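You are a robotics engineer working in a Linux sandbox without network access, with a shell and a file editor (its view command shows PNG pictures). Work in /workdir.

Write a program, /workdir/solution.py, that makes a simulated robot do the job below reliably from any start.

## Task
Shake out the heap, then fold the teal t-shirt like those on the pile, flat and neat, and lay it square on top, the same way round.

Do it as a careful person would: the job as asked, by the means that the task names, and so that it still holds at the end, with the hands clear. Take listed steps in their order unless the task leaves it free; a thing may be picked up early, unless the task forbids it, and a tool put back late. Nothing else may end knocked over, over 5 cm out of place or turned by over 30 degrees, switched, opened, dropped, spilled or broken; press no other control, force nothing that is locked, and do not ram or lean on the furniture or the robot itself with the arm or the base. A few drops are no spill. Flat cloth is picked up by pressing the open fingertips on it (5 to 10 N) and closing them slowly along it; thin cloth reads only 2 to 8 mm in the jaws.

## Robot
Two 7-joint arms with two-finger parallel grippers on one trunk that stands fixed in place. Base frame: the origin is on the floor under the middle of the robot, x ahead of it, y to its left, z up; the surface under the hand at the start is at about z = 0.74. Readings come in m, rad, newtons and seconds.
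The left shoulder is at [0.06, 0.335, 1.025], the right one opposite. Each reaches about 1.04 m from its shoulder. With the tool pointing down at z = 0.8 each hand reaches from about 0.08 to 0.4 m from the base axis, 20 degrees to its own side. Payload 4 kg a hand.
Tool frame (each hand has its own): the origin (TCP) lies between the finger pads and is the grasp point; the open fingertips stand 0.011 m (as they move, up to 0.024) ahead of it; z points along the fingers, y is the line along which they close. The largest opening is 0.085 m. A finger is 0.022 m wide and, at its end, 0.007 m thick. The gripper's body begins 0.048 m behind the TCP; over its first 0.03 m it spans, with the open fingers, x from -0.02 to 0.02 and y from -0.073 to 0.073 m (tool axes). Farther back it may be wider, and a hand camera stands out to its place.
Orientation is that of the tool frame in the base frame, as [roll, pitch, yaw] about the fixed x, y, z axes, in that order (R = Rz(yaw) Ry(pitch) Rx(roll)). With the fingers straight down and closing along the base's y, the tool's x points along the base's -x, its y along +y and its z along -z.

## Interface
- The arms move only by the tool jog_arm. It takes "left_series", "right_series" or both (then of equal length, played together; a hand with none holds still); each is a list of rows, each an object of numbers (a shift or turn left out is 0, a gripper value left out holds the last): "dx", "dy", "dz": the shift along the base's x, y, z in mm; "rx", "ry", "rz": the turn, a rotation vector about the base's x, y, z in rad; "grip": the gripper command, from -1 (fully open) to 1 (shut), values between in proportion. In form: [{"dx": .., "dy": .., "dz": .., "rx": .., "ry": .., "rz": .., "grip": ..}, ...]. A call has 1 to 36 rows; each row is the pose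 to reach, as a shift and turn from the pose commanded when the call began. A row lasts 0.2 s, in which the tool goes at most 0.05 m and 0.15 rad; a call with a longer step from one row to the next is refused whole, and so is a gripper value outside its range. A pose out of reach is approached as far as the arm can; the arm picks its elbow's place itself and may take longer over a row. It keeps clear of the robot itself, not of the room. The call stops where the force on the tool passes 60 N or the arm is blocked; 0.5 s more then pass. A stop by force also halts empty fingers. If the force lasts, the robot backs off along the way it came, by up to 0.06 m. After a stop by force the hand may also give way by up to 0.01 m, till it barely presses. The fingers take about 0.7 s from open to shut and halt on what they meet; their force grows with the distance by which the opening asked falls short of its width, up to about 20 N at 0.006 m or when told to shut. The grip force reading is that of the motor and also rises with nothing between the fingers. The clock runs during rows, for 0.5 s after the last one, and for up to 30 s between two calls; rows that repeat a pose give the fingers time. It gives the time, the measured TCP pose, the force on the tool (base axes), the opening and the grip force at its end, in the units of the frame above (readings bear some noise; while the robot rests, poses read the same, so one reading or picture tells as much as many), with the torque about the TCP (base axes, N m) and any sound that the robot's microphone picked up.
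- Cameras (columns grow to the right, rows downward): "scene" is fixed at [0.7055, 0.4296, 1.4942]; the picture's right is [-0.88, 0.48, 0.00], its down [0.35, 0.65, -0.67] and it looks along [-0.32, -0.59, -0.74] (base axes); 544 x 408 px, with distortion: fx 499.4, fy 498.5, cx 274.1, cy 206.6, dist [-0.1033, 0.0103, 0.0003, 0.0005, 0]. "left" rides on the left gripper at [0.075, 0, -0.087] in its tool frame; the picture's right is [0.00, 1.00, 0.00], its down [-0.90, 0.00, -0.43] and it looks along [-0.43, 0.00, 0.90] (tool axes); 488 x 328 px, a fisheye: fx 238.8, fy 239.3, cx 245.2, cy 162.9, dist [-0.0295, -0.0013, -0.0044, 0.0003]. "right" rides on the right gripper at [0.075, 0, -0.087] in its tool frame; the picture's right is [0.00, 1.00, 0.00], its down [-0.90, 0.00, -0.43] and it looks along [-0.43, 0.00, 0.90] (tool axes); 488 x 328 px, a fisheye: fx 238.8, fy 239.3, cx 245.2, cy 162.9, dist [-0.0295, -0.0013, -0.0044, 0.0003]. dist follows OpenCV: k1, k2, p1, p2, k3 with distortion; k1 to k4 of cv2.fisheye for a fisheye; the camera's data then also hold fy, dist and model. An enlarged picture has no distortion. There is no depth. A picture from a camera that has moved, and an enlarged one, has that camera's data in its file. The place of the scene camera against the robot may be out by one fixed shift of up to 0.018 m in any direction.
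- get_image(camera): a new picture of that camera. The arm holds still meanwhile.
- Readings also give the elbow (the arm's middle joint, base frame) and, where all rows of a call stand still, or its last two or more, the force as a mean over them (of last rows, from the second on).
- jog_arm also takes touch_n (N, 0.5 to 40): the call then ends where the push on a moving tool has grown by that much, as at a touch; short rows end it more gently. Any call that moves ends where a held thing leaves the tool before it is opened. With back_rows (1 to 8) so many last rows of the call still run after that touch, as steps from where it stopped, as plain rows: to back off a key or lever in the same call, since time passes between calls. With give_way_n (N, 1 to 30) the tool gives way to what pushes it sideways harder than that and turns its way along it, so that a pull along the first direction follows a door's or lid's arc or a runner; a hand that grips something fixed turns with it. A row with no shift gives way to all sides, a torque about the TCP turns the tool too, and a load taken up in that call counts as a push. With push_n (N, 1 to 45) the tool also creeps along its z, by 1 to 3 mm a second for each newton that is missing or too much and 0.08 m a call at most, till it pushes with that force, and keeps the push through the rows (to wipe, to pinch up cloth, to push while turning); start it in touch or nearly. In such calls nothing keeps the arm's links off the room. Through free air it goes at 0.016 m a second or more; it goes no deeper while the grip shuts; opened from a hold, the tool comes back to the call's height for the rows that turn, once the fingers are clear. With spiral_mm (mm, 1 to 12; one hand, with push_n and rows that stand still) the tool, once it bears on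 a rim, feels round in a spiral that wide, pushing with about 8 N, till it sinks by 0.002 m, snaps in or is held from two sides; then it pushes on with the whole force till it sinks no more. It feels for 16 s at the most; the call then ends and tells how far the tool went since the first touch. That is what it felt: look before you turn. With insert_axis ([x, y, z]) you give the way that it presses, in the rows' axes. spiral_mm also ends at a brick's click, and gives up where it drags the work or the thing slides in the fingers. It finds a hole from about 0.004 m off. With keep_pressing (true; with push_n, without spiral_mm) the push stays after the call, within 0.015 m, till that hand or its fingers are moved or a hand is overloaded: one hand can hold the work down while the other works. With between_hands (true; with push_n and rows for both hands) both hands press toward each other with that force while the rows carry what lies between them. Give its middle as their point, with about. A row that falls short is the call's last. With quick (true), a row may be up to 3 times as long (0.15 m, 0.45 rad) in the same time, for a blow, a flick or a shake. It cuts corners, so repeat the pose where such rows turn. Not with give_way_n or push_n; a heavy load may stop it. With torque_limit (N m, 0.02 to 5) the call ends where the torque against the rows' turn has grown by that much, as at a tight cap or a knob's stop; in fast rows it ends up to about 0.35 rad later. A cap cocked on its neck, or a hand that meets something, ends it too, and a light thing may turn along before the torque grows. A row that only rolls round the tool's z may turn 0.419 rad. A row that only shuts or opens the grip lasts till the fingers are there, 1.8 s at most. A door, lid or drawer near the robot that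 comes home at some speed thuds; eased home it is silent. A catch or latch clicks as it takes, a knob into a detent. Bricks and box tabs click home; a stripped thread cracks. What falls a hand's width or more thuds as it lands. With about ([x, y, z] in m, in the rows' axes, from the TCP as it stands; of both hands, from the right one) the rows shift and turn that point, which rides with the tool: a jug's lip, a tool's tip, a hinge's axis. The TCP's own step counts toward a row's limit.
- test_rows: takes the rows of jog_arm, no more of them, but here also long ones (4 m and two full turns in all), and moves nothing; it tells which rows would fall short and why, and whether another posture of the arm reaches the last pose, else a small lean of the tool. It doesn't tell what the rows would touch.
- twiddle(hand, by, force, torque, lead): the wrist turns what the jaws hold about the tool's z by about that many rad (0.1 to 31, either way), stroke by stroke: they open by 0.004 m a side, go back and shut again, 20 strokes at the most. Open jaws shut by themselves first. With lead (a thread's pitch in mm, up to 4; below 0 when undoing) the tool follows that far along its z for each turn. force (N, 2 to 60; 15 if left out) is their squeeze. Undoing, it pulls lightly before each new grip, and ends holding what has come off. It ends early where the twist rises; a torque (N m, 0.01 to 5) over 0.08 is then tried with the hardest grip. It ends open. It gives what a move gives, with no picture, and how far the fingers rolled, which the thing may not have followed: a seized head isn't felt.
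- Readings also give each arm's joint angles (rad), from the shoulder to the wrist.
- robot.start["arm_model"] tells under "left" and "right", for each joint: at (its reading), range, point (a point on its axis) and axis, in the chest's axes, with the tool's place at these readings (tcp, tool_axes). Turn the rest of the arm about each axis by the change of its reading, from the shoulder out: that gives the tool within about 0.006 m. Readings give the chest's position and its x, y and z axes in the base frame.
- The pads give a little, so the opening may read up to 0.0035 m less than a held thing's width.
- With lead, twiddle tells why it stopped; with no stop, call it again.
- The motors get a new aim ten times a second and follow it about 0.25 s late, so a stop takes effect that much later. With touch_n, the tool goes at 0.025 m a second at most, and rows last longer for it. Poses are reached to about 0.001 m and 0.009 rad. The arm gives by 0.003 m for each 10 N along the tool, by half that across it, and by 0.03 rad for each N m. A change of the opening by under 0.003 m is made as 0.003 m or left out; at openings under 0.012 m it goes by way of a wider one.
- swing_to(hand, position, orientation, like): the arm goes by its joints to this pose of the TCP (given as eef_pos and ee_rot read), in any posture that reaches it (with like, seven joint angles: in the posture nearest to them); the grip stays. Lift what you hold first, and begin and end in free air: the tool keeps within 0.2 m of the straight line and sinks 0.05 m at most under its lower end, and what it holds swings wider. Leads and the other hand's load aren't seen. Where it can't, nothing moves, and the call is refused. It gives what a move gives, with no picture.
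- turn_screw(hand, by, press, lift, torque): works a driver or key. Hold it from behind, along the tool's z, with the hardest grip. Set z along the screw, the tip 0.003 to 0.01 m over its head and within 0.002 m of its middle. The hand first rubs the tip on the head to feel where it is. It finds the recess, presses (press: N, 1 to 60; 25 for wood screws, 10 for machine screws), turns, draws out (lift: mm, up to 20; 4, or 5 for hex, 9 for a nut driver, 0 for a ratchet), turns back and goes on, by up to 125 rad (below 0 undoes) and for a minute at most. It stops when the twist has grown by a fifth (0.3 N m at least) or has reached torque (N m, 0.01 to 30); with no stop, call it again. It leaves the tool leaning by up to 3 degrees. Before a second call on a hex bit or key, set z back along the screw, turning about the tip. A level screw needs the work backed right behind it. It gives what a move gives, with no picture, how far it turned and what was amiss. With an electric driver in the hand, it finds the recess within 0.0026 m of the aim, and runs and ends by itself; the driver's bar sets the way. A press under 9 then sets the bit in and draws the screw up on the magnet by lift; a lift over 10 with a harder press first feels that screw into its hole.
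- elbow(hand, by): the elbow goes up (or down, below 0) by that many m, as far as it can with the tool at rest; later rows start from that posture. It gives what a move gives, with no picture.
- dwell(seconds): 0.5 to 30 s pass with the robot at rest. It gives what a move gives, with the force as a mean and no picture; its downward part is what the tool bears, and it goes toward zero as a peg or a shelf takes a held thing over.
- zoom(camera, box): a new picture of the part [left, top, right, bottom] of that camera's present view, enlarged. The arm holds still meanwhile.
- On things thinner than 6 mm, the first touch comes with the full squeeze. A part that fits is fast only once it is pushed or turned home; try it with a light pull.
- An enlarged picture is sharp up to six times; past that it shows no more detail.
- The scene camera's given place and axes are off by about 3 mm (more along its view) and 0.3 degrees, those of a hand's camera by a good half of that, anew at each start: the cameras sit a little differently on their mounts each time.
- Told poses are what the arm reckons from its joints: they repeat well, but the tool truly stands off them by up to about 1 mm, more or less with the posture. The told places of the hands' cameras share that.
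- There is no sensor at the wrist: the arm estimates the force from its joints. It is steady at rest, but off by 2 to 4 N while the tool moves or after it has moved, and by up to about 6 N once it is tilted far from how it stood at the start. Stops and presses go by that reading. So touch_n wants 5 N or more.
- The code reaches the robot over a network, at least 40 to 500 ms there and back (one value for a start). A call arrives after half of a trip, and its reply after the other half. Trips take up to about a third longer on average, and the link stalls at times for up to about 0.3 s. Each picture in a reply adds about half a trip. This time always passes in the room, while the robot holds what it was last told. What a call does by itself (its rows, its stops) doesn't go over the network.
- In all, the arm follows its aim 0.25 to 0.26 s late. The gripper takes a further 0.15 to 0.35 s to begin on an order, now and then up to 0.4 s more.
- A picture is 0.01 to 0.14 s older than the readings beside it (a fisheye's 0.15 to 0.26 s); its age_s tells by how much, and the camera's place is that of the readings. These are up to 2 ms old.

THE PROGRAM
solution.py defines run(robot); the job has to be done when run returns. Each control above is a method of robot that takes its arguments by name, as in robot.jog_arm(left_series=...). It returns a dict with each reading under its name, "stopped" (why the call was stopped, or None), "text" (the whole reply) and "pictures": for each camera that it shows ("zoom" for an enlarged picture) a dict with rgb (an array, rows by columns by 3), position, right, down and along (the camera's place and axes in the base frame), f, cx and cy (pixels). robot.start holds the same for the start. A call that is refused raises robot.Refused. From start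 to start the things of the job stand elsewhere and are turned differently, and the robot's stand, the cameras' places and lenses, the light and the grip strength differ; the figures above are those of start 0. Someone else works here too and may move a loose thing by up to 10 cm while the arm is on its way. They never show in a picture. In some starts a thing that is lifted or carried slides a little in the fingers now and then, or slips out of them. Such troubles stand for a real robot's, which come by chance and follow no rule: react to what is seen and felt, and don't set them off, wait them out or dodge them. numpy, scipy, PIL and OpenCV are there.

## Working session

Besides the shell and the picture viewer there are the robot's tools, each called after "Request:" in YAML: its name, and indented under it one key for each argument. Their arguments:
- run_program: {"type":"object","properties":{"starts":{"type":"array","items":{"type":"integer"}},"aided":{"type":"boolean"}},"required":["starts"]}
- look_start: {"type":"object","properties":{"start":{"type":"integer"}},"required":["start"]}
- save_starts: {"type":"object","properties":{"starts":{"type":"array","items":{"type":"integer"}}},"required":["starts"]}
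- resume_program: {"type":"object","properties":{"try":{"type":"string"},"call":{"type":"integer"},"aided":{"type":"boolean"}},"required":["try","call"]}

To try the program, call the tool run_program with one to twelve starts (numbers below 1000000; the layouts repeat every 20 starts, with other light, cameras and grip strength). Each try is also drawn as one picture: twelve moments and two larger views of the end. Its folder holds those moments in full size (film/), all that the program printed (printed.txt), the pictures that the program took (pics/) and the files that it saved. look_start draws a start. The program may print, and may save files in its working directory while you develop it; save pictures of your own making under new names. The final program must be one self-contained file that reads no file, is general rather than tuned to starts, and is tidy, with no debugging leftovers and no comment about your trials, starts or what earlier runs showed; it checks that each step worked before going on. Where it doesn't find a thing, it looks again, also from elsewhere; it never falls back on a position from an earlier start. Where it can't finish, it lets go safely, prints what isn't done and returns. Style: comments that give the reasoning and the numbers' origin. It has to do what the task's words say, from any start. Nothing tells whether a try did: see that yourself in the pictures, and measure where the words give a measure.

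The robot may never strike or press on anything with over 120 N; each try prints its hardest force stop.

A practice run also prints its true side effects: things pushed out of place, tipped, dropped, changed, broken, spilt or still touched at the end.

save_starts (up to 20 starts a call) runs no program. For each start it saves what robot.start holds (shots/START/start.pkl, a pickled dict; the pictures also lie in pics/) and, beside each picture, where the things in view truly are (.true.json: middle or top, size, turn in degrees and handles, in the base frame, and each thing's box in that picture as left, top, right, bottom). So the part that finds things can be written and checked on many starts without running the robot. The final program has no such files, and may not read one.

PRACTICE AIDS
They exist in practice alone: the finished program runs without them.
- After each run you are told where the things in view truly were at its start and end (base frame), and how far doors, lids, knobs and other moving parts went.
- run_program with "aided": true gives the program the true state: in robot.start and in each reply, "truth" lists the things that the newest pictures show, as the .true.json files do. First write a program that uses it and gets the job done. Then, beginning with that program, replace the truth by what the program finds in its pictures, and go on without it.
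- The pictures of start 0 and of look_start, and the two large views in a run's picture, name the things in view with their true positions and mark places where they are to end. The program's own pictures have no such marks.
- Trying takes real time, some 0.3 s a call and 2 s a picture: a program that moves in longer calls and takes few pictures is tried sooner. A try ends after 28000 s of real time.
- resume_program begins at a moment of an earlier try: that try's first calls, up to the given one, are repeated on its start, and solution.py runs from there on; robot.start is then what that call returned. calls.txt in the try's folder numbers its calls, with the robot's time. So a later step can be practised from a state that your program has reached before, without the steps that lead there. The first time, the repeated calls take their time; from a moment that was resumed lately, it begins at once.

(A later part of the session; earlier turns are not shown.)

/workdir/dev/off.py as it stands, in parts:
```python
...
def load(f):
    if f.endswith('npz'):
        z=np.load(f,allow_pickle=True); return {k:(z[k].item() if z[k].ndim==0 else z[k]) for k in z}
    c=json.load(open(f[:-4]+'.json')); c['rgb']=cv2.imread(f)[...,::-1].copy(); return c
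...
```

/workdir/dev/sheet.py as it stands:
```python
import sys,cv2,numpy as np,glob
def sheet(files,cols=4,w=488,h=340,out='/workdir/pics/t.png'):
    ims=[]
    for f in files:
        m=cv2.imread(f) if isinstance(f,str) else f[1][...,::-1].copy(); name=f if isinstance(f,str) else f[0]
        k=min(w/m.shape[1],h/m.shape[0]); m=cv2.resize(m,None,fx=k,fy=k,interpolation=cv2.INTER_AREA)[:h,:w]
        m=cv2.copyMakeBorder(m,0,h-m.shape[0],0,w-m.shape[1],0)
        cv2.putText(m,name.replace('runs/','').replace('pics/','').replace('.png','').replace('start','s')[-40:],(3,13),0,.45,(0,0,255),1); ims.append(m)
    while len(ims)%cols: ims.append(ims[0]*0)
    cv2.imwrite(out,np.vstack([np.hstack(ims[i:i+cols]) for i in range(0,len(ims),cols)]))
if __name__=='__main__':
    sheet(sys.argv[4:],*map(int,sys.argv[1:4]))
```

```bash
cd /workdir; cat dev/e9.py dev/e5.py dev/e4.py dev/dry.py dev/off.py dev/fake.py; ls runs/014_start10 runs/014_start10/film runs/014_start10/pics; cat runs/014_start10/printed.txt | head -80
```

```text
def span(g): return np.linalg.norm(g.pos(L)-g.pos(R))
def stretch(g,f=6,most=.16):
    d=(g.pos(L)-g.pos(R))/span(g)
    g.go({h:dict(P=g.pos(h)+d*most*SIDE[h]) for h in HANDS},step=.005,touch_n=f,tag='stretch')
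    print('span %.3f'%span(g)); return span(g)
VIEW={L:at([.36,.14],1.35,0,27,.085),R:at([.36,-.18],1.35,0,27,.085)}
HOME=[0,0,-.85,.9,.35,1.9,-.65]
WINGS=[-.45,1.1,-1.6,1.2,1.3,1.3,-1.]
PARK={h:at([.62,.55*SIDE[h]],1.15,0,35,.085) for h in HANDS}
def deg(d): return np.degrees(np.arctan2(d[1],d[0]))
def heading(h,xy,d):
    r=radial(h,xy); off=(deg(d)-r+90)%180-90
    far=np.linalg.norm(xy-SHOULDER[h][:2]); lim=np.interp(far,[.33,.4,.68,.76,.9],[20,90,90,40,15])
    return r+np.clip(off,-lim,lim)
def corner(m,p,depth=.02):
    P=points(m); d=norm(P[np.linalg.norm(P-p,axis=1)<.045].mean(0)-p); return p+d*depth,d
def spot(h,m,p,depth=.02):
    q,d=corner(m,p,depth); return q,heading(h,q,d),0
class Job:
    def __init__(s,g): s.g=g; s.pile=None
    def home(s,*via):
        g=s.g; g.fast(*via,{h:dict(w=.085) for h in HANDS},tag='clear')
        for h in HANDS:
            if np.linalg.norm(g.pos(h)-VIEW[h]['P'])>.02 or abs(g.last[h+'_joint angles'][0])>.5: g.swing(h,VIEW[h],HOME)
    def look(s,*via,hull=False,zoom=True):
        s.home(*via); g=s.g
        s.cams=[g.pic(h) for h in HANDS]
        if s.pile is None: s.pile=Pile(*min(find_prints(ortho(s.cams[1],TZ+.04)),key=lambda p:p[0][1]))
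        if zoom: g.r.zoom(camera='right',box=[100,10,340,250]); g.n+=1
        m=cloth_mask(s.cams,s.pile,hull=hull); s.im=ortho(s.cams[1],TZ+.004); s.mark([])
        return m
    def mark(s,ps):
        for p in ps: cv2.circle(s.im,tuple(to_px(p).astype(int).tolist()),5,(255,255,0),1)
        cv2.imwrite('look%03d.png'%s.g.n,s.im[...,::-1])
    def truth(s): return np.array(s.g.tee['own_corners']+[s.g.tee['neck']])[:,:2]
    def hold_hem(s,a,b,u):
        g=s.g; a,b=sorted([a,b],key=lambda p:-p[1]); e=norm(a-b)
        sp={h:(p+.02*u-.022*e*SIDE[h],radial(h,p)*.6,20) for h,p in zip(HANDS,(a,b))}; s.mark([v[0] for v in sp.values()])
        g.pinch(sp); d=min(span(g),.38)
        g.fast(g.up(.1),pair(.8,1.15,d,-.06,tilt=50),pair(.82,1.45,d,-.06,tilt=80),tag='lift')
        return stretch(g)-.01
    def shake(s,d,y): return [dict(pair(.82+dx,1.45+dz,d,y,tilt=80),step=.14) for dx,dz in [(-.06,.03),(.05,-.03),(-.06,.03),(.03,0)]]
    def lay(s,d,y=-.065):
        g=s.g
        g.fast(*s.shake(d,y),dict(pair(.95,1.43,d,y,88),step=.04),dict(n=4),dict(pair(.88,1.38,d,y,80),step=.045),dict(pair(.32,.87,d,y,10),step=.06),dict(pair(.27,TZ+.05,d,y,-5),step=.035),*g.unpinch(),tag='lay')
        return s.look(g.up(.08),pair(.45,1.05,.45,y,20,10))
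    def frame(s):
        T=s.truth(); s.u=norm(T[4]-T[:2].mean(0)); s.o=T[4]+s.u*.016
        print('frame',s.o.round(3),s.u.round(3))
    def fold_under(s,side,m,w=.03):
        g=s.g; far=OTHER[side]; out=across(s.u)*SIDE[side]; P=points(m)-s.o; a,b=P@s.u,P@out
        t=a[abs(b-.135)<.01]; sp={side:s.o+out*.135+s.u*(-.47),far:s.o+out*.135+s.u*(t.max()-.016)}
        s.mark(sp.values()); hd=deg(s.u)
        via={side:at([.4,sp[side][1]+.1*SIDE[side]],1.0,hd,0),far:at([.7,sp[far][1]*.5-.1*SIDE[side]],1.1,None,40)}
        g.pinch({side:(sp[side],hd,-5),far:(sp[far],heading(far,sp[far],s.u),10)},w=w,via=[via])
        leg=lambda u,v,**k:dict({h:at(sp[h]-out*u+s.u*(.004 if h==far else -.004),TZ+.006+v) for h in HANDS},**k)
        g.go(leg(.015,.03),leg(.19,.22),leg(.2,.21),step=.04,tag='raise')
        g.go(leg(.15,.17),leg(.03,.04),leg(.012,.008),*g.unpinch(w=w),step=.025,tag='fold')
        return s.look(g.up(.06),via)
    def hang(s,m):
        g=s.g; v=across(s.u); P=points(m)-s.o; a,b=P@s.u,P@v; bb=b[abs(a+.075)<.015]; mid=(bb.max()+bb.min())/2; print('width',np.ptp(bb),'mid',mid,'top',a.max())
        sp={h:s.o+v*(mid+.092*SIDE[h])+s.u*-.052 for h in HANDS}; s.mark(sp.values())
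        g.pinch({h:(sp[h],deg(s.u)-15*SIDE[h],25) for h in HANDS},w=.035,z=TZ+.001,via=[{h:at(sp[h]+v*.03*SIDE[h],1.0,-15*SIDE[h],30) for h in HANDS}])
        d=span(g); y=-.1
        g.go(g.up(.04),pair(.72,1.1,d,y,35),pair(.66,1.42,d,y,50),dict(n=5),tag='lift'); g.pic('scene'); g.pic(R)
        return d
    def c_fold(s,d,x=.66,y=-.1,z=TZ):
        g=s.g
        g.go(pair(x,z+.6,d,y,45),pair(x-.295,z+.305,d,y,15),step=.025,tag='hem'); g.pic('scene'); g.pic(R)
        g.go(pair(x-.28,z+.30,d,y,15),pair(x-.02,z+.06,d,y,20),pair(x-.007,z+.022,d,y,20),*g.unpinch(w=.035),step=.025,tag='chest')
        return s.look(g.up(.06),pair(.55,1.05,.35,y,25))
def run(robot):
    j=Job(Rig(robot)); m=j.look(); T=j.truth(); j.frame()
    d=j.hold_hem(T[0],T[1],j.u); m=j.lay(d); j.frame()
    m=j.fold_under(R,m); j.frame(); m=j.fold_under(L,m); j.frame(); d=j.hang(m); j.c_fold(d)
def span(g): return np.linalg.norm(g.pos(L)-g.pos(R))
def stretch(g,f=6,most=.16):
    d=(g.pos(L)-g.pos(R))/span(g)
    g.go({h:dict(P=g.pos(h)+d*most*SIDE[h]) for h in HANDS},step=.005,touch_n=f,tag='stretch')
    print('span %.3f'%span(g)); return span(g)
VIEW={L:at([.36,.14],1.35,0,27,.085),R:at([.36,-.18],1.35,0,27,.085)}
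PARK={h:at([.4,.42*SIDE[h]-.05],1.2,-20*SIDE[h],30,.085) for h in HANDS}
def deg(d): return np.degrees(np.arctan2(d[1],d[0]))
def heading(h,xy,d):
    r=radial(h,xy); off=(deg(d)-r+90)%180-90
    far=np.linalg.norm(xy-SHOULDER[h][:2]); lim=np.interp(far,[.33,.4,.68,.76,.9],[20,90,90,40,15])
    return r+np.clip(off,-lim,lim)
def corner(m,p,depth=.02):
    P=points(m); d=norm(P[np.linalg.norm(P-p,axis=1)<.045].mean(0)-p); return p+d*depth,d
def spot(h,m,p,depth=.02):
    q,d=corner(m,p,depth); return q,heading(h,q,d),0
class Job:
    def __init__(s,g): s.g=g
    def look(s,*via,hull=False,first=False):
        g=s.g; g.fast(*via,VIEW,tag='view'); s.cams=[g.pic(h) for h in HANDS]
        if first: s.pile=Pile(*min(find_prints(ortho(s.cams[1],TZ+.04)),key=lambda p:p[0][1]))
        else:
            g.r.zoom(camera='right',box=[120,10,370,260])
        m=cloth_mask(s.cams,s.pile,hull=hull); im=ortho(s.cams[1],TZ+.004)
        cv2.polylines(im,[to_px(outline(m)).round().astype(np.int32)],True,(255,0,0)); s.im=im; s.mark([])
        return m
    def mark(s,ps):
        for p in ps: cv2.circle(s.im,tuple(to_px(p).astype(int).tolist()),5,(255,255,0),2)
        cv2.imwrite('look%03d.png'%s.g.n,s.im[...,::-1])
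    def streak(s,h,via,shake):
        g=s.g; o=OTHER[h]; far,near={R:([.76,-.02],[.33,-.24]),L:([.72,-.15],[.3,.08])}[h]; far=np.array(far); hd=radial(h,far)
        g.fast(*via,{h:at(far-[.08,0],1.2,hd,45),o:PARK[o]},{h:at(far,1.53,hd,85)},*[{h:at(far-[dx,0],1.53+dz),'step':.14} for dx,dz in[(.1,-.05),(0,.03),(.1,-.05),(0,.0)][:4*shake]],dict(n=2),
            {h:at(near,.93,radial(h,near),10),'step':.075},{o:VIEW[o]},tag='streak')
        cam=g.pic(o); m=cloth_mask([cam],s.pile); s.im=ortho(cam,TZ+.004)
        c=outline(m); u=norm(far-near); c=c[(c[:,1]<.18)]; k=np.argmax(np.linalg.norm(c-near,axis=1)*((c-near)@u>0)); d=np.linalg.norm(c[k]-near); print('streak %.2f'%d)
        sp=spot(o,m,c[k]); s.mark([sp[0]]); g.pinch({o:sp}); return d
    def open_up(s,m):
        g=s.g; c=outline(m); k=np.argmax(np.linalg.norm(c-points(m).mean(0),axis=1)); h=R
        sp=spot(h,m,c[k],.025); s.mark([sp[0]]); g.pinch({h:sp},via=[{h:at(sp[0],1.0,sp[1],0,.045)}]); via=[g.up(.12,[h])]
        for i in range(3):
            d=s.streak(h,via,i==0)
            if d>.4 or i==2: return
            via=[g.opened([h],.06),g.up(.15)]; h=OTHER[h]
    def lay(s,exact=None,y=-.08):
        g=s.g; d=min(span(g),exact or .45)
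        g.fast(g.up(.1),pair(.62,1.15,d,y,tilt=35),pair(.72,1.44,d,y,tilt=70),tag='lift')
        d=stretch(g)-.012
        legs=[dict(pair(.72+dx,1.44+dz,d,y,tilt=70),step=.14) for dx,dz in [(-.08,.03),(.04,-.03),(-.08,.03),(.04,0)]]
        legs+=[pair(.92,1.42,d,y,tilt=85),dict(n=2),dict(pair(.36,.84,d,y,tilt=10),step=.065)]
        legs+=[dict(pair(.265,TZ+.012,min(d,.46),y,tilt=-15,inw=20),step=.04)]
        g.fast(*legs,*g.unpinch(),tag='lay')
        s.ends=[g.pos(h)[:2] for h in HANDS]
    def truth(s): return np.array(s.g.tee['own_corners']+[s.g.tee['neck']])
    def unfold(s):
        g=s.g; m=s.look(hull=True,first=True); s.open_up(m); s.lay(); shoulders=0
        for i in range(4):
            m=s.look(g.up(.1)); c=outline(m); T=s.truth(); n=len(c)
            if g.tee['lies_open']>.8 and shoulders: return True
            if i==3 or time.time()-g.t0>1500: return False
            k=np.argmin(np.linalg.norm(c-T[4,:2],axis=1))
            if np.linalg.norm(c[k]-T[4,:2])<.03 and T[4,2]<.76 and np.linalg.norm(c[(k+25)%n]-c[k-25])>.11:
                ps=[c[(k+62)%n],c[k-62]]; shoulders=1; print('SHOULDERS')
            else:
                shoulders=0; a,b=[c[np.argmin(np.linalg.norm(c-e-[-.02,.03*SIDE[h]],axis=1))] for e,h in zip(s.ends,HANDS)]; print('GENERIC')
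                cc=c[c[:,0]>max(a[0],b[0])+.17] if (c[:,0]>max(a[0],b[0])+.17).any() else c
                ps=max([(e,cc[np.argmax(np.linalg.norm(cc-e,axis=1))]) for e in(a,b)],key=lambda p:np.linalg.norm(p[0]-p[1]))
            ps=sorted(ps,key=lambda p:-p[1]); sp={h:spot(h,m,p,.018) for h,p in zip(HANDS,ps)}; s.mark([v[0] for v in sp.values()])
            g.pinch(sp); s.lay(.3 if shoulders else None,y=-.06)
    def side_fold(s,side,T0):
        g=s.g; T=s.truth()[:,:2]; o=T0[:2,:2].mean(0); ax=norm(o-T0[4,:2]); out=across(ax)*SIDE[side]; near=OTHER[side]
        hem=max(T[:2],key=lambda p:p@out)-ax*.025-out*.018; cuff=max(T[2:4],key=lambda p:p@out)-out*.022+ax*.008
        if cuff[1]>.17: cuff=cuff+np.array([-.7,-1])*(cuff[1]-.17)
        sp={side:(hem,radial(side,hem)*.7,25),near:(cuff,80*SIDE[side],35)}
        s.mark([hem,cuff]); g.pinch(sp,w=.04,via=[{side:at([.62,hem[1]+.05*SIDE[side]],1.15,None,40),near:at([.42,-.08-.1*SIDE[side]],.95,50*SIDE[side],35)}])
        r={h:(sp[h][0]-o)@out-.135 for h in HANDS}
        legs=[{h:at(sp[h][0]-out*r[h]*u,TZ+.018+r[h]*v) for h in HANDS} for u,v in[(.05,.15),(.5,.6),(1,.8),(1.5,.55),(1.95,0)]]
        g.go(*legs,*g.unpinch(w=.03),step=.035,tag='fold'); g.pic('scene')
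        return s.look(g.up(.08),{side:at([.62,hem[1]+.05*SIDE[side]],1.15,None,40),near:at([.42,-.08-.1*SIDE[side]],.95,50*SIDE[side],35)})
def run(robot):
    j=Job(Rig(robot))
    if j.unfold():
        T=j.truth(); j.side_fold(R,T); j.side_fold(L,T)
def span(g): return np.linalg.norm(g.pos(L)-g.pos(R))
def stretch(g,f=6):
    d=(g.pos(L)-g.pos(R))/span(g)
    g.go({h:dict(P=g.pos(h)+d*.06*SIDE[h]) for h in HANDS},step=.005,touch_n=f,tag='stretch')
    print('span',span(g)); return span(g)
def view(g,*via):
    g.fast(*via,{L:at([.36,.14],1.35,0,27,.085),R:at([.36,-.18],1.35,0,27,.085)},tag='view')
    g.pic(L); g.pic(R); g.pic('scene'); return np.array(g.tee['own_corners'])
def run(robot):
    g=Rig(robot)
    g.pinch({L:([.745,.115],-15,0),R:([.765,-.288],5,0)})
    g.fast(g.up(.1),pair(.62,1.15,.39,tilt=30),pair(.42,1.44,.39,tilt=50),dict(n=2))
    d=stretch(g)-.012; g.pic('scene'); g.pic(L)
    g.fast(pair(.5,1.4,d,y=-.17,turn=-45),pair(.56,1.2,d,y=-.22,turn=-90,tilt=45),dict(pair(.56,.765,d,y=0.,turn=-90,tilt=20),step=.07),g.opened(),tag='swap')
    far,near=g.pos(L)[:2],g.pos(R)[:2]
    c=view(g,g.up(.15))
    c=c[:2,:2][np.argsort(c[:2,0])]
    g.pinch({L:(c[0]+[.025,-.025],-45,0),R:(c[1]+[-.025,-.025],20,0)})
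    d=span(g)-.01
    g.fast(g.up(.1),pair(.55,1.2,d,y=-.1,turn=45),pair(.45,1.46,d,y=-.04,tilt=50),dict(n=2))
    d=stretch(g)-.01; g.pic('scene')
    y=-.06
    g.fast(*[pair(.45+dx,1.46+dz,d,y=y,tilt=50) for dx,dz in [(.06,.04),(-.06,-.02),(.06,.04),(-.06,-.02),(-.1,-.02)]],step=.14,tag='shake')
    g.fast(pair(.27,1.42,d,y=y,tilt=50),dict(n=3),dict(pair(.72,.9,d,y=y,tilt=30,inw=10),step=.06),dict(pair(.88,.765,d,y=y,tilt=30,inw=10),step=.05),g.opened(),tag='lay')
    c=view(g,g.up(.12))
import sys; sys.path.insert(0,'/workdir/dev')
import fake,numpy as np
ns={}; exec(open('/workdir/solution.py').read(),ns); globals().update(ns)
state=[0]
half=[[.97,.228],[.55,.228],[.55,.26],[.44,.3],[.41,.29],[.34,.2],[.295,.07]]
def flat(): return fill(np.array([[x,-.08+y] for x,y in half]+[[x,-.08-y] for x,y in half[::-1]]))
def look(s,*via,**k):
    s.home(*via); state[0]+=1; a=np.radians(float(sys.argv[3])); s.pile=Pile(np.array([float(sys.argv[1]),float(sys.argv[2])])-.055*unit(a),unit(a))
    return flat() if state[0]<3 else fill(np.array([[x,y] for x,y in[(.295,.057),(.97 if state[0]<4 else .635,.057),(.97 if state[0]<4 else .635,-.213),(.295,-.213)]]))
Job.look=look; Job.mark=lambda s,p:None; Rig.pic=lambda s,c:None
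Job.truth=lambda s:np.array([[.97,.148],[.97,-.304],[0,0],[0,0],[.31,-.078]])
def chest(s,z):
    s.u=np.array([1.,0]); s.o=np.array([[.86,-.06],[.69,-.06]][state[0]>1])
    if z>TZ+.03: s.u=s.pile.up; s.o=s.pile.mid+s.u*.172-across(s.u)*.03
    s.v=across(s.u)
Job.chest=chest
run(fake.Fake())
import sys; sys.path.insert(0,'/workdir/dev')
exec(open('/workdir/dev/base.py').read()); exec(open('/workdir/dev/see.py').read())
import glob
from sheet import sheet
def load(f):
    if f.endswith('npz'):
        z=np.load(f,allow_pickle=True); return {k:(z[k].item() if z[k].ndim==0 else z[k]) for k in z}
    c=json.load(open(f[:-4]+'.json')); c['rgb']=cv2.imread(f)[...,::-1].copy(); return c
def patch(cam,o,u,z,half=.3,res=.001):
    A,B=np.meshgrid(np.arange(half,-half,-res),np.arange(half,-half,-res),indexing='ij'); v=across(u)
    im=sample(cam,np.stack([o[0]+A*u[0]+B*v[0],o[1]+A*u[1]+B*v[1],np.full_like(A,z)],-1)).copy()
    return im
def grid(im,half=.3,res=.001):
    for k in np.arange(-.25,.26,.05):
        p=int(round((half-k)/res)); c=(255,0,0) if abs(k)<1e-6 else (255,255,0)
        for q in np.arange(-.25,.26,.05): cv2.circle(im,(p,int(round((half-q)/res))),1,c,-1)
    return im
"""Kinematics-only stand-in: catches code errors and unreachable rows before a real run."""
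import sys,pickle,numpy as np,json
sys.path.insert(0,'/workdir/dev')
from kin import *
class Fake:
    class Refused(Exception): pass
    def __init__(s,start=0):
        s.start=pickle.load(open(f'/workdir/shots/{start}/start.pkl','rb')); s.start['truth']=json.load(open(f'/workdir/shots/{start}/pics/000_right.true.json'))['things']
        s.st=dict(s.start); s.q={h:np.array(s.st[h+'_joint angles']) for h in('left','right')}
    def out(s):
        for h in s.q:
            P,T=fk(h,s.q[h]); s.st[h+'_eef_pos']=P.tolist(); s.st[h+'_ee_rot']=Rot.from_matrix(T).as_euler('xyz').tolist(); s.st[h+'_joint angles']=s.q[h].tolist(); s.st[h+'_elbow']=fk(h,s.q[h],True)[3][3].tolist()
        s.st['text']=''; return dict(s.st)
    def jog_arm(s,left_series=None,right_series=None,quick=False,**kw):
        ser={h:r for h,r in(('left',left_series),('right',right_series)) if r}; n=len(left_series or right_series); assert n<=36 and all(len(r)==n for r in ser.values())
        st={h:(np.array(s.st[h+'_eef_pos']),Rot.from_euler('xyz',s.st[h+'_ee_rot'])) for h in ser}; pv=dict(st); k=3 if quick else 1; g=9; Q1=[]; low=9
        for i in range(n):
            for h in ser:
                r=ser[h][i]; P,T=st[h]; pp,pr=pv[h]
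                p=P+np.array([r.get(a,0) for a in('dx','dy','dz')])/1e3; Q=Rot.from_rotvec([r.get(a,0) for a in('rx','ry','rz')])*T
                assert np.linalg.norm(p-pp)<=.05*k and (Q*pr.inv()).magnitude()<=.15*k,(h,i,np.linalg.norm(p-pp),(Q*pr.inv()).magnitude())
                assert -1<=r.get('grip',0)<=1
                pv[h]=p,Q; s.q[h],e=track(h,s.q[h],p,Q)
                if e>.003: print('   SHORT',h,i,p.round(3),round(e,3),s.q[h].round(2))
                P,r=skeleton(h,s.q[h]); low=min(low,(P[:22,2]-r[:22]).min())
            g=min(g,gap(s.q)); Q1.append([s.q[h][0] for h in s.q])
            if kw.get('touch_n') and i>=3: break
        print('      gap %.2f low %.2f q1'%(g,low),np.min(Q1,0).round(1),np.max(Q1,0).round(1),'<<<<<<'*bool(g<.04 or low<.8 or np.abs(Q1).max()>2))
        s.st['clock']+=.6+.2*n
        return s.out()
    def swing_to(s,hand,position,orientation,like=None):
        s.q[hand],e=track(hand,like,np.array(position),Rot.from_euler('xyz',orientation),200); assert e<.003
        return s.out()
    def get_image(s,camera):
        o=s.out(); return o
    def zoom(s,**k): return s.out()
runs/014_start10:
calls.txt
film
film.png
look006.png
look018.png
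look033.png
look042.png
look051.png
look063.png
pic004.npz
pic005.npz
pic011.npz
pic016.npz
pic017.npz
pic023.npz
pic025.npz
pic031.npz
pic032.npz
pic040.npz
pic041.npz
pic049.npz
pic050.npz
pic056.npz
pic061.npz
pic062.npz
pics
printed.txt
solution.py
truth004.json
truth005.json
truth011.json
truth016.json
truth017.json
truth023.json
truth025.json
truth031.json
truth032.json
truth040.json
truth041.json
truth049.json
truth050.json
truth056.json
truth061.json
truth062.json

runs/014_start10/film:
00_45s.png
01_68s.png
02_89s.png
03_102s.png
04_114s.png
05_127s.png
06_162s.png
07_171s.png
08_193s.png
09_223s.png
10_268s.png
11_287s.png

runs/014_start10/pics:
042_left.json
042_left.png
043_right.json
043_right.png
044_zoom.json
044_zoom.png
052_scene.json
052_scene.png
059_left.json
059_left.png
060_right.json
060_right.png
061_zoom.json
061_zoom.png
067_scene.json
067_scene.png
069_scene.json
069_scene.png
076_left.json
076_left.png
077_right.json
077_right.png
078_zoom.json
078_zoom.png
087_left.json
087_left.png
088_right.json
088_right.png
089_zoom.json
089_zoom.png
097_left.json
097_left.png
098_right.json
098_right.png
099_zoom.json
099_zoom.png
106_scene.json
106_scene.png
112_left.json
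112_left.png
113_right.json
113_right.png
114_zoom.json
114_zoom.png
1 clear(1) t=95/2  l[361,140,1350,0,27] w85 F2 q0.1 s3 r[359,-180,1350,0,27] w85 F-2 q-0.1 s-9
   LIKE [-0.1  0.4 -1.9  0.9  1.1  2.2 -1.1] [-0.3  0.2 -1.7  0.9  0.7  2.  -0.9]
prints [([0.642, -0.057], np.float64(-0.0)), ([0.645, -0.054], np.float64(0.1))]
frame [ 0.87  -0.056] 0.0
pile [ 0.45198445 -0.63203184] -6.030958286603506
9 pinch(12) t=123/95  l[519,144,743,-90,0] w2 F3 q-0.0 s33 r[519,-255,744,90,0] w6 F2 q-0.3 s34
10 lift(16) t=127/127  l[719,136,1112,0,20] w2 F-0 q0.1 s38 r[720,-255,1112,0,16] w2 F-2 q-0.1 s43
11 scene TRUE [[672,161,784],[663,-274,786],[705,-256,855],[718,136,872],[747,-56,743]] 0.14 1.119
12 half(23) t=133/172  l[335,135,754,0,-10] w25 F1 q0.0 s31 r[334,-254,755,0,-10] w25 F-1 q-0.3 s31
13 clear(2) t=135/179  l[335,135,834,0,-10] w85 F-0 q-0.1 s31 r[335,-255,834,0,-10] w85 F-0 q-0.5 s31
   LIKE [-0.1  0.4 -1.9  0.9  1.1  2.2 -1.1] [-0.3  0.2 -1.7  0.9  0.7  2.  -0.9]
16 left TRUE [[620,158,742],[596,-274,747],[581,-256,763],[566,143,751],[691,-48,748]] 0.44 0.782
prints [([0.452, -0.057], np.float64(3.3)), ([0.455, -0.055], np.float64(3.3))]
frame [ 0.68  -0.043] 3.3
21 pinch(12) t=162/289  l[364,-205,745,3,0] w2 F5 q0.8 s33 r[627,-187,746,3,0] w7 F5 q-0.2 s59
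22 raise(12) t=165/314  l[353,-32,967,-80,5] w2 F-0 q0.3 s27 r[620,-19,966,3,0] w6 F-2 q0.2 s61
23 scene TRUE [[620,157,742],[618,-28,880],[548,-51,825],[568,140,751],[686,24,843]] 0.25 0.984
stop at 0.04621254647901632
24 drag(26) t=171/363  l[304,-570,803,-80,45] w2 F-0 q1.1 s38 r[571,-597,804,-6,0] w6 F-1 q-1.0 s62
25 scene TRUE [[608,-238,742],[582,-524,781],[481,-457,747],[562,-260,751],[646,-481,766]] 0.36 0.822
26 let go(17) t=176/408  l[401,-100,1001,-50,30] w25 F2 q0.2 s24 r[571,-598,804,-6,0] w6 F-1 q-1.0 s62
27 on(9) t=179/435  l[401,-100,1001,-50,30] w25 F1 q0.2 s24 r[559,-706,799,-6,0] w26 F-1 q-1.1 s64
28 clear(2) t=181/441  l[401,-100,1001,-50,30] w85 F-0 q0.2 s24 r[559,-706,880,-6,0] w85 F-0 q-1.0 s65
   LIKE [-0.1  0.4 -1.9  0.9  1.1  2.2 -1.1] [-0.3  0.2 -1.7  0.9  0.7  2.  -0.9]
31 left TRUE [[664,-355,743],[583,-629,781],[515,-514,781],[616,-368,751],[656,-606,764]] 0.36 0.815
35 pinch(12) t=198/486  l[360,140,1350,0,28] w85 F1 q-0.3 s26 r[306,-551,783,-6,0] w2 F2 q-1.4 s32
36 walk(15) t=202/523  l[360,140,1350,0,28] w85 F1 q-0.3 s26 r[284,-764,796,-6,0] w25 F-1 q-1.6 s42
37 clear(2) t=204/529  l[360,140,1350,0,28] w85 F0 q-0.3 s23 r[285,-765,876,-6,0] w85 F-1 q-1.7 s43
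   LIKE [-0.1  0.4 -1.9  0.9  1.1  2.2 -1.1] [-0.3  0.2 -1.6  0.9  0.7  2.  -0.9]
40 left TRUE [[498,-378,742],[570,-627,781],[458,-557,781],[464,-420,752],[628,-580,784]] 0.34 0.828
44 pinch(12) t=223/622  l[360,140,1350,0,28] w85 F1 q-0.3 s25 r[562,-685,788,-6,0] w8 F7 q-0.9 s32
45 walk(10) t=226/654  l[360,140,1350,0,28] w85 F1 q-0.3 s25 r[547,-794,792,-6,0] w25 F-1 q-0.9 s35
46 clear(2) t=227/667  l[360,140,1350,0,28] w85 F1 q-0.3 s24 r[547,-794,872,-6,0] w85 F-1 q-0.9 s35
   LIKE [-0.1  0.4 -1.9  0.9  1.1  2.2 -1.1] [-0.3  0.2 -1.6  0.9  0.7  2.  -0.9]
49 left TRUE [[578,-464,742],[571,-704,781],[478,-594,780],[521,-480,767],[624,-709,781]] 0.32 0.833
prints [([0.381, -0.7], np.float64(-5.1)), ([0.39, -0.687], np.float64(-5.4))]
frame [ 0.612 -0.715] -5.3
54 pinch(12) t=265/906  l[302,-560,791,-80,42] w2 F1 q1.1 s33 r[563,-575,785,-5,0] w7 F3 q-0.8 s32
55 raise(13) t=268/945  l[293,-653,939,-80,75] w2 F2 q1.3 s4 r[543,-743,1007,-5,1] w4 F-2 q-0.9 s37
56 scene TRUE [[506,-470,748],[571,-703,781],[478,-594,781],[536,-650,814],[618,-784,895]] 0.25 1.016
57 fold(18) t=274/1011  l[315,-502,801,-80,60] w25 F1 q1.2 s-1 r[578,-518,809,-5,1] w25 F-2 q-0.7 s31
58 clear(2) t=275/1019  l[315,-503,881,-80,60] w85 F2 q1.2 s5 r[578,-518,889,-5,1] w85 F-1 q-0.7 s31
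   LIKE [-0.1  0.4 -1.9  0.9  1.1  2.2 -1.1] [-0.3  0.2 -1.7  0.9  0.7  2.  -0.9]
61 left TRUE [[508,-479,741],[573,-699,781],[478,-594,780],[536,-618,789],[635,-648,785]] 0.29 0.847
```

View /workdir/start0/pics/000_scene.png

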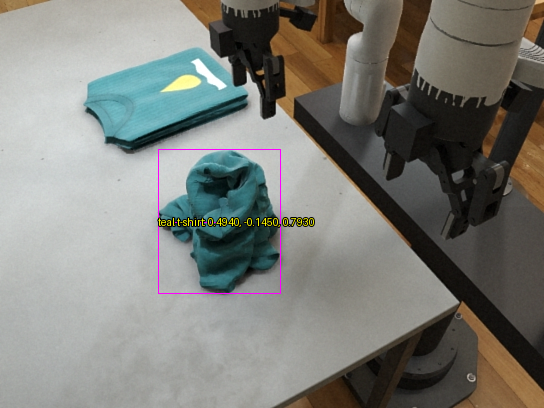

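View /workdir/runs/014_start10/film.png

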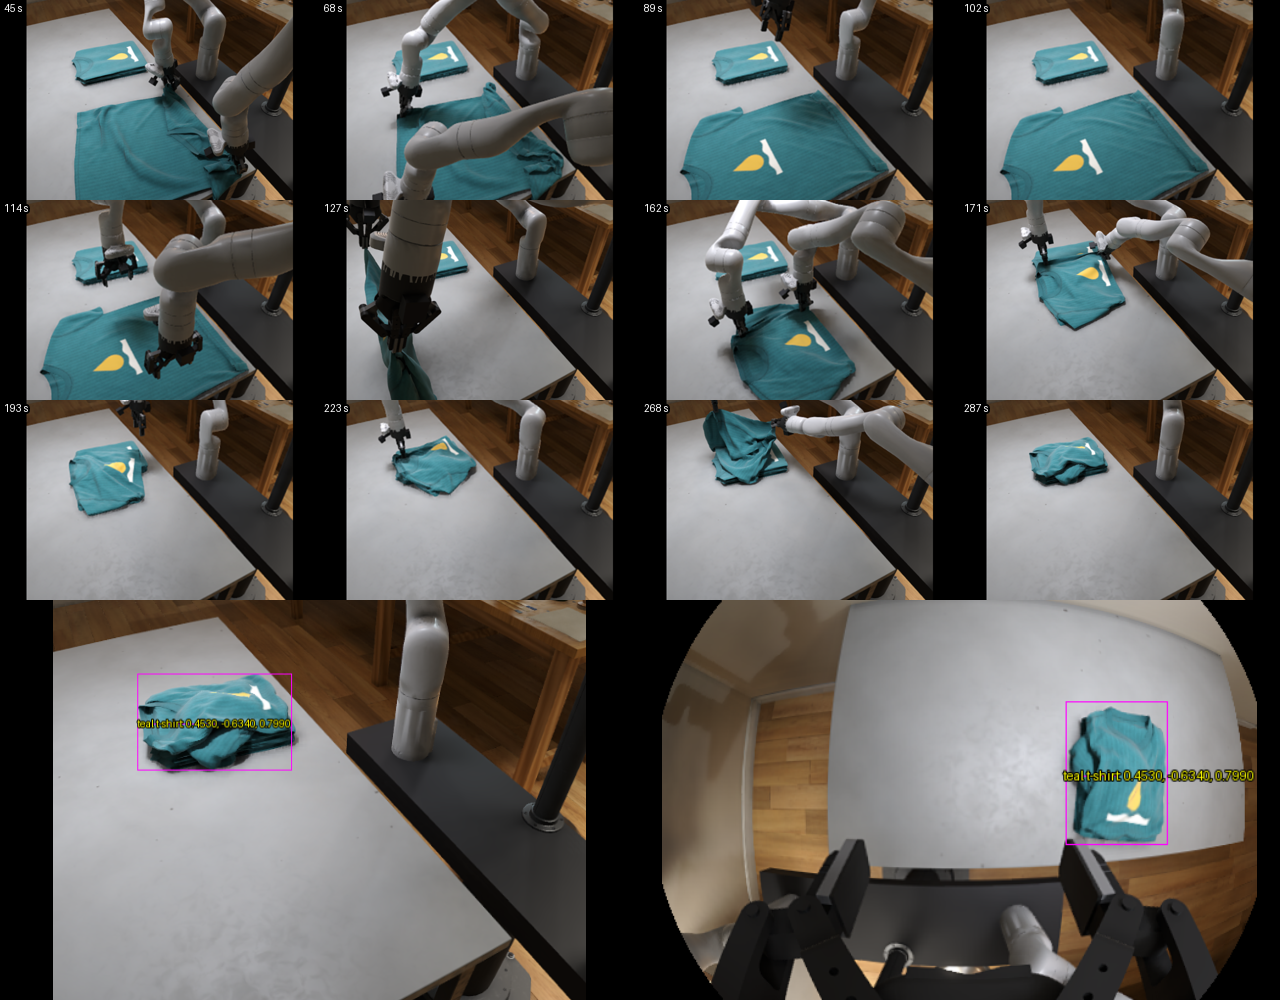

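```bash
cd /workdir; python3 dev/sheet.py 3 440 440 runs/014_start10/pics/0{44,61,78,89,99}_zoom.png runs/014_start10/pics/114_zoom.png
```

```text
(no output)
```

View /workdir/pics/t.png

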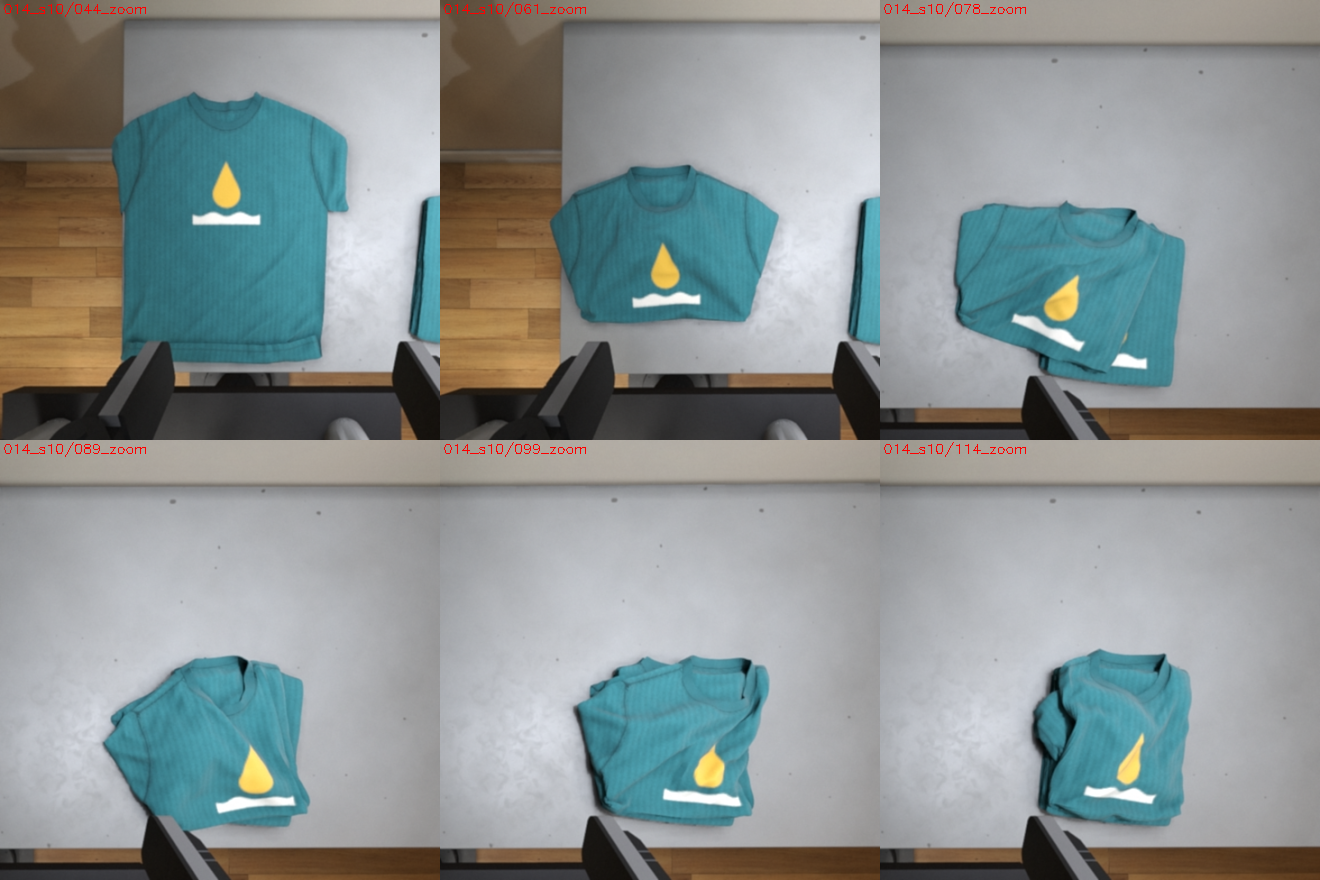

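```bash
cd /workdir; cat dev/sheet.py; ls runs/007_start*/look*.png | wc -l; python3 - <<'E'
import glob,cv2,numpy as np
rows=[]
for s in (0,1,2,7,8,10,12,18):
    fs=sorted(glob.glob(f'runs/007_start{s}/look*.png'))
    ims=[]
    for f in fs[:8]:
        im=cv2.imread(f)[20:470,20:400]; im=cv2.resize(im,(190,225),interpolation=cv2.INTER_AREA); cv2.putText(im,f'{s}/{f[-7:-4]}',(2,12),0,.4,(0,0,255)); ims.append(im)
    while len(ims)<8: ims.append(np.zeros((225,190,3),np.uint8))
    rows.append(np.hstack(ims))
cv2.imwrite('pics/t.png',np.vstack(rows))
E
```

```text
import sys,cv2,numpy as np,glob
def sheet(files,cols=4,w=488,h=340,out='/workdir/pics/t.png'):
    ims=[]
    for f in files:
        m=cv2.imread(f) if isinstance(f,str) else f[1][...,::-1].copy(); name=f if isinstance(f,str) else f[0]
        k=min(w/m.shape[1],h/m.shape[0]); m=cv2.resize(m,None,fx=k,fy=k,interpolation=cv2.INTER_AREA)[:h,:w]
        m=cv2.copyMakeBorder(m,0,h-m.shape[0],0,w-m.shape[1],0)
        cv2.putText(m,name.replace('runs/','').replace('pics/','').replace('.png','').replace('start','s')[-40:],(3,13),0,.45,(0,0,255),1); ims.append(m)
    while len(ims)%cols: ims.append(ims[0]*0)
    cv2.imwrite(out,np.vstack([np.hstack(ims[i:i+cols]) for i in range(0,len(ims),cols)]))
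if __name__=='__main__':
    sheet(sys.argv[4:],*map(int,sys.argv[1:4]))
42
```

View /workdir/pics/t.png

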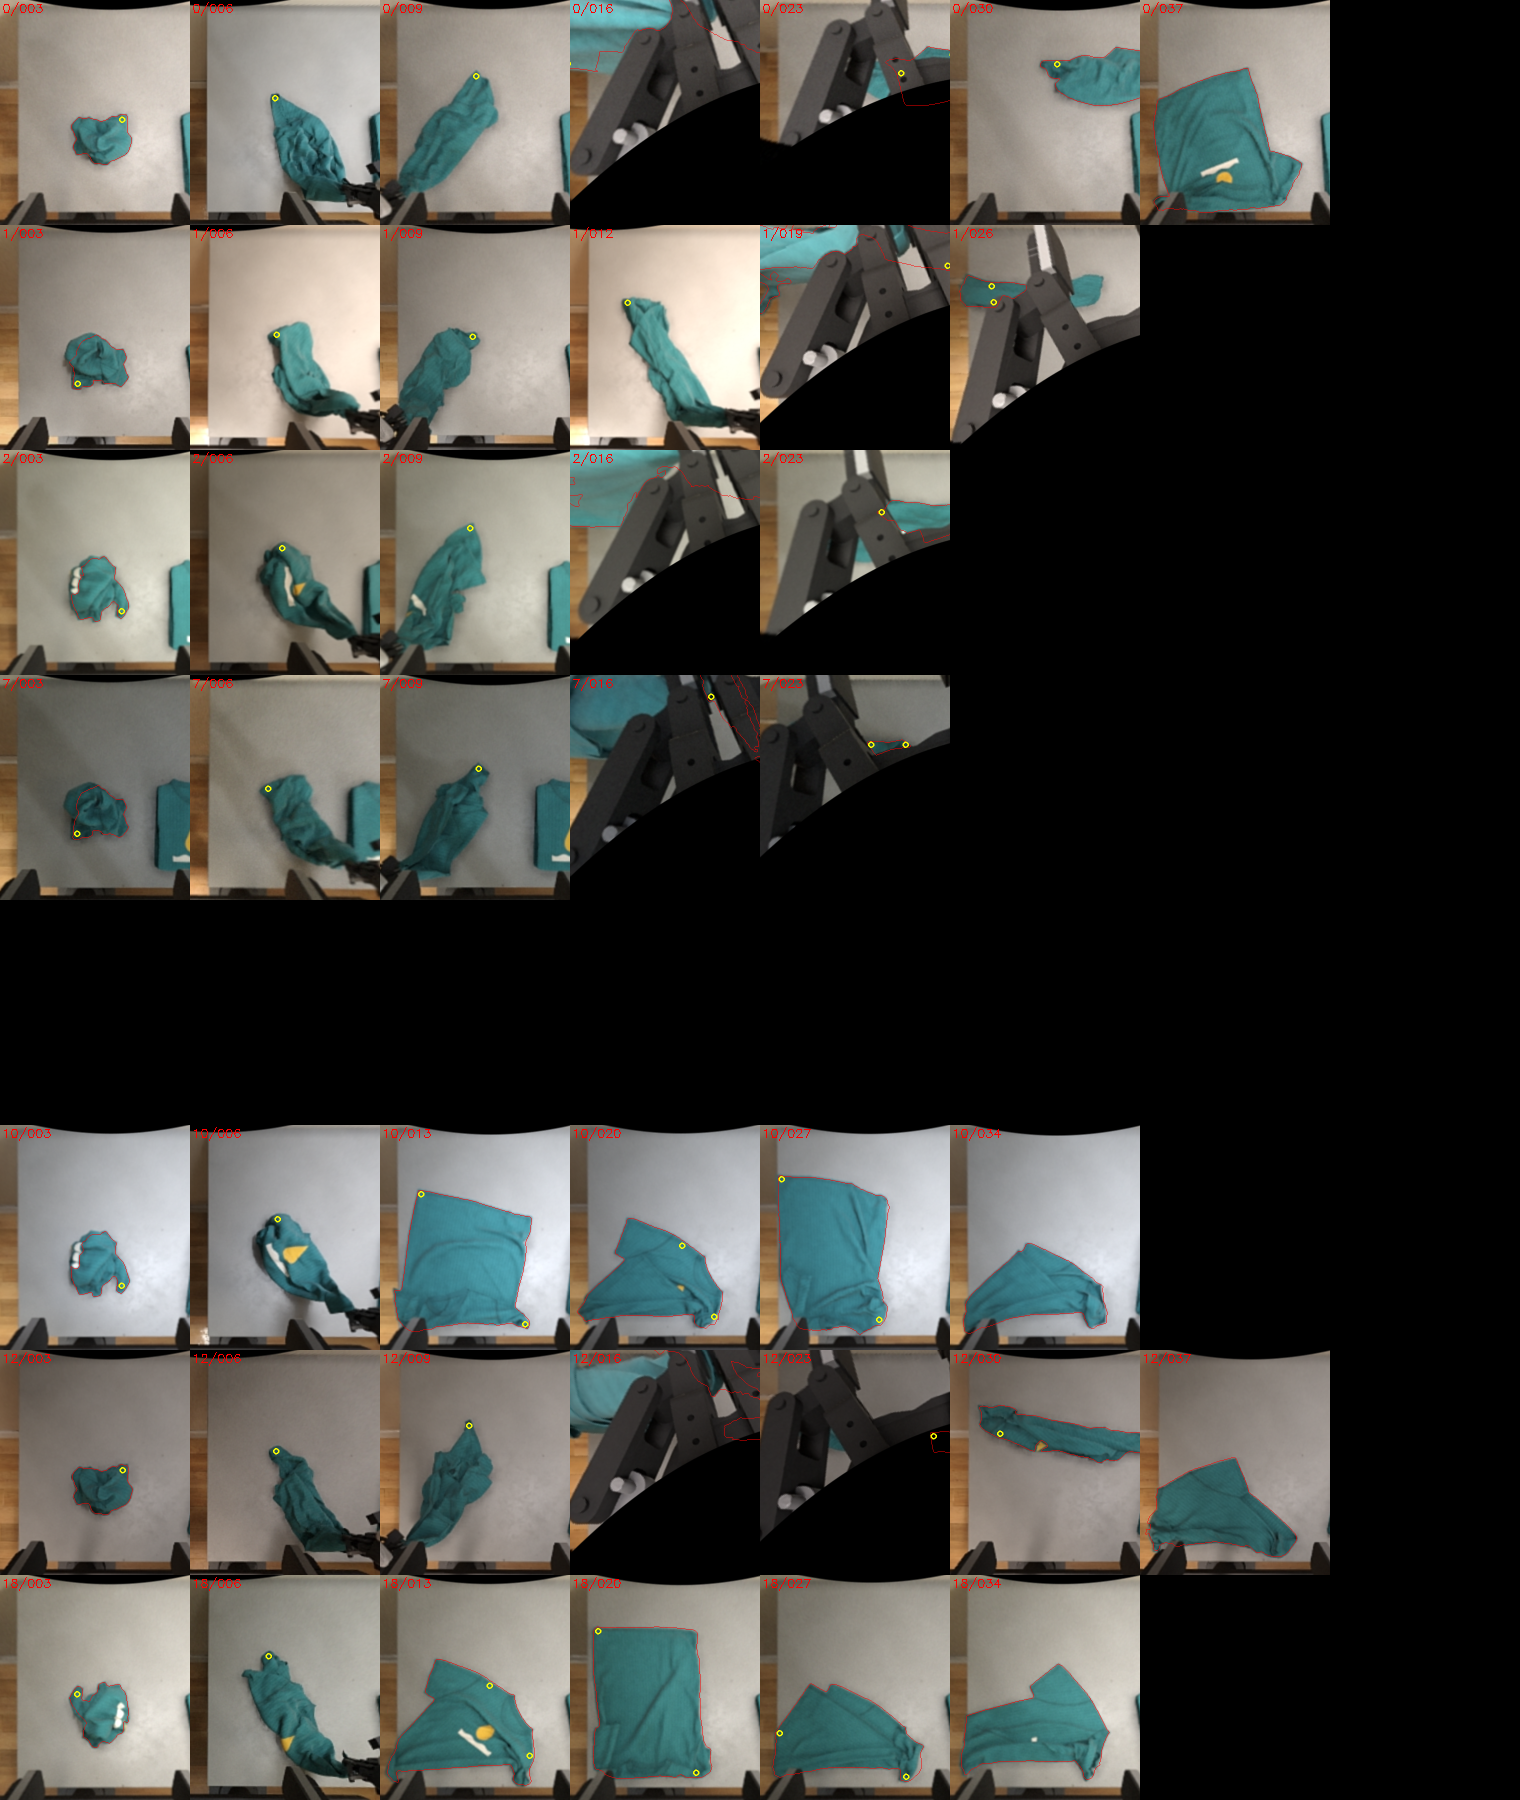

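```bash
cd /workdir; cat dev/kin.py; ls shots; python3 - <<'E'
import json
for s in range(20):
    try:
        t=json.load(open(f'shots/{s}/pics/000_scene.true.json'))
    except Exception as e: print(s,e); continue
    if s==0: print(t)
    print(s,[(x['name'],x.get('middle'),x.get('top_z')) for x in t['things']])
E
```

```text
import numpy as np, pickle
from scipy.spatial.transform import Rotation as Rot
S=pickle.load(open('/workdir/shots/0/start.pkl','rb'))
K=[.015]
def tool(head,tilt,roll=0.):
    return Rot.from_euler('z',head)*Rot.from_euler('y',-tilt)*Rot.from_matrix(np.diag([1.,-1,-1]))*Rot.from_euler('z',roll)
def fk(h,q,full=False):
    m=S['arm_model'][h]; R=np.eye(3); t=np.zeros(3); ax=[];pt=[]
    for i in range(7):
        a=np.array(m['axis'][i]);a/=np.linalg.norm(a); p=np.array(m['point'][i])
        ax.append(R@a); pt.append(R@p+t+[0,0,1.025])
        Q=Rot.from_rotvec(a*(q[i]-m['at'][i])).as_matrix()
        t=R@(p-Q@p)+t; R=R@Q
    P=R@m['tcp']+t+[0,0,1.025]; T=R@np.array(m['tool_axes']).T
    return (P,T,np.array(ax),np.array(pt)) if full else (P,T)
def track(h,q,P,R,it=50):
    q=np.array(q,float); lim=np.array(S['arm_model'][h]['range'])
    for _ in range(it):
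        p,T,ax,pt=fk(h,q,True)
        e=np.r_[P-p,0.3*(R*Rot.from_matrix(T).inv()).as_rotvec()]
        if np.linalg.norm(e)<3e-4: break
        J=np.vstack([np.cross(ax,p-pt).T,0.3*ax.T])
        Ji=J.T@np.linalg.inv(J@J.T+1e-4*np.eye(6))
        dq=Ji@e
        if _==0: dq=dq+(np.eye(7)-Ji@J)@(np.array(S[h+'_joint angles'])-q)*K[0]
        q=np.clip(q+dq*min(1,.1/(abs(dq).max()+1e-9)),lim[:,0],lim[:,1])
    return q,np.linalg.norm(e)

def skeleton(h,q):
    p,T,ax,pt=fk(h,q,True); N=[pt[1],pt[3],pt[5],p-.06*T[:,2],p+.02*T[:,2]]; rs=[(.05,.05),(.05,.045),(.045,.05),(.04,.012)]
    P=[];r=[]
    for a,b,(r0,r1) in zip(N,N[1:],rs):
        u=np.linspace(0,1,8); P+=list(a+u[:,None]*(b-a)); r+=list(r0+u*(r1-r0))
    P.append(p-.087*T[:,2]+.075*T[:,0]); r.append(.035)
    return np.array(P),np.array(r)
def gap(q):
    (A,ra),(B,rb)=[skeleton(h,q[h]) for h in('left','right')]
    return (np.linalg.norm(A[:,None]-B,axis=2)-ra[:,None]-rb).min()
0
1
10
11
12
13
14
15
16
17
18
19
2
3
4
5
6
7
8
9
{'time_s': 0.0, 'things': [{'name': 'teal t-shirt', 'centre': [0.494, -0.145, 0.793], 'corners': [[0.438, -0.047, 0.753], [0.434, -0.24, 0.838], [0.599, -0.248, 0.757], [0.577, -0.042, 0.747]], 'top_z': 0.902, 'own_corners': [[0.574, -0.175, 0.742], [0.546, -0.16, 0.742], [0.591, -0.064, 0.751], [0.571, -0.097, 0.748]], 'lies_open': 0.11, 'neck': [0.465, -0.153, 0.836], 'box': [158, 149, 280, 293]}]}
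0 [('teal t-shirt', None, 0.902)]
1 [('teal t-shirt', None, 0.902)]
2 [('teal t-shirt', None, 0.874)]
3 [('teal t-shirt', None, 0.902)]
4 [('teal t-shirt', None, 0.874)]
5 [('teal t-shirt', None, 0.902)]
6 [('teal t-shirt', None, 0.902)]
7 [('teal t-shirt', None, 0.902)]
8 [('teal t-shirt', None, 0.902)]
9 [('teal t-shirt', None, 0.902), ('folded t-shirt', None, None), ('folded t-shirt', None, None)]
10 [('teal t-shirt', None, 0.874)]
11 [('teal t-shirt', None, 0.902)]
12 [('teal t-shirt', None, 0.902)]
13 [('teal t-shirt', None, 0.902)]
14 [('teal t-shirt', None, 0.874)]
15 [('teal t-shirt', None, 0.902)]
16 [('teal t-shirt', None, 0.902)]
17 [('teal t-shirt', None, 0.874)]
18 [('teal t-shirt', None, 0.874)]
19 [('teal t-shirt', None, 0.874)]
```

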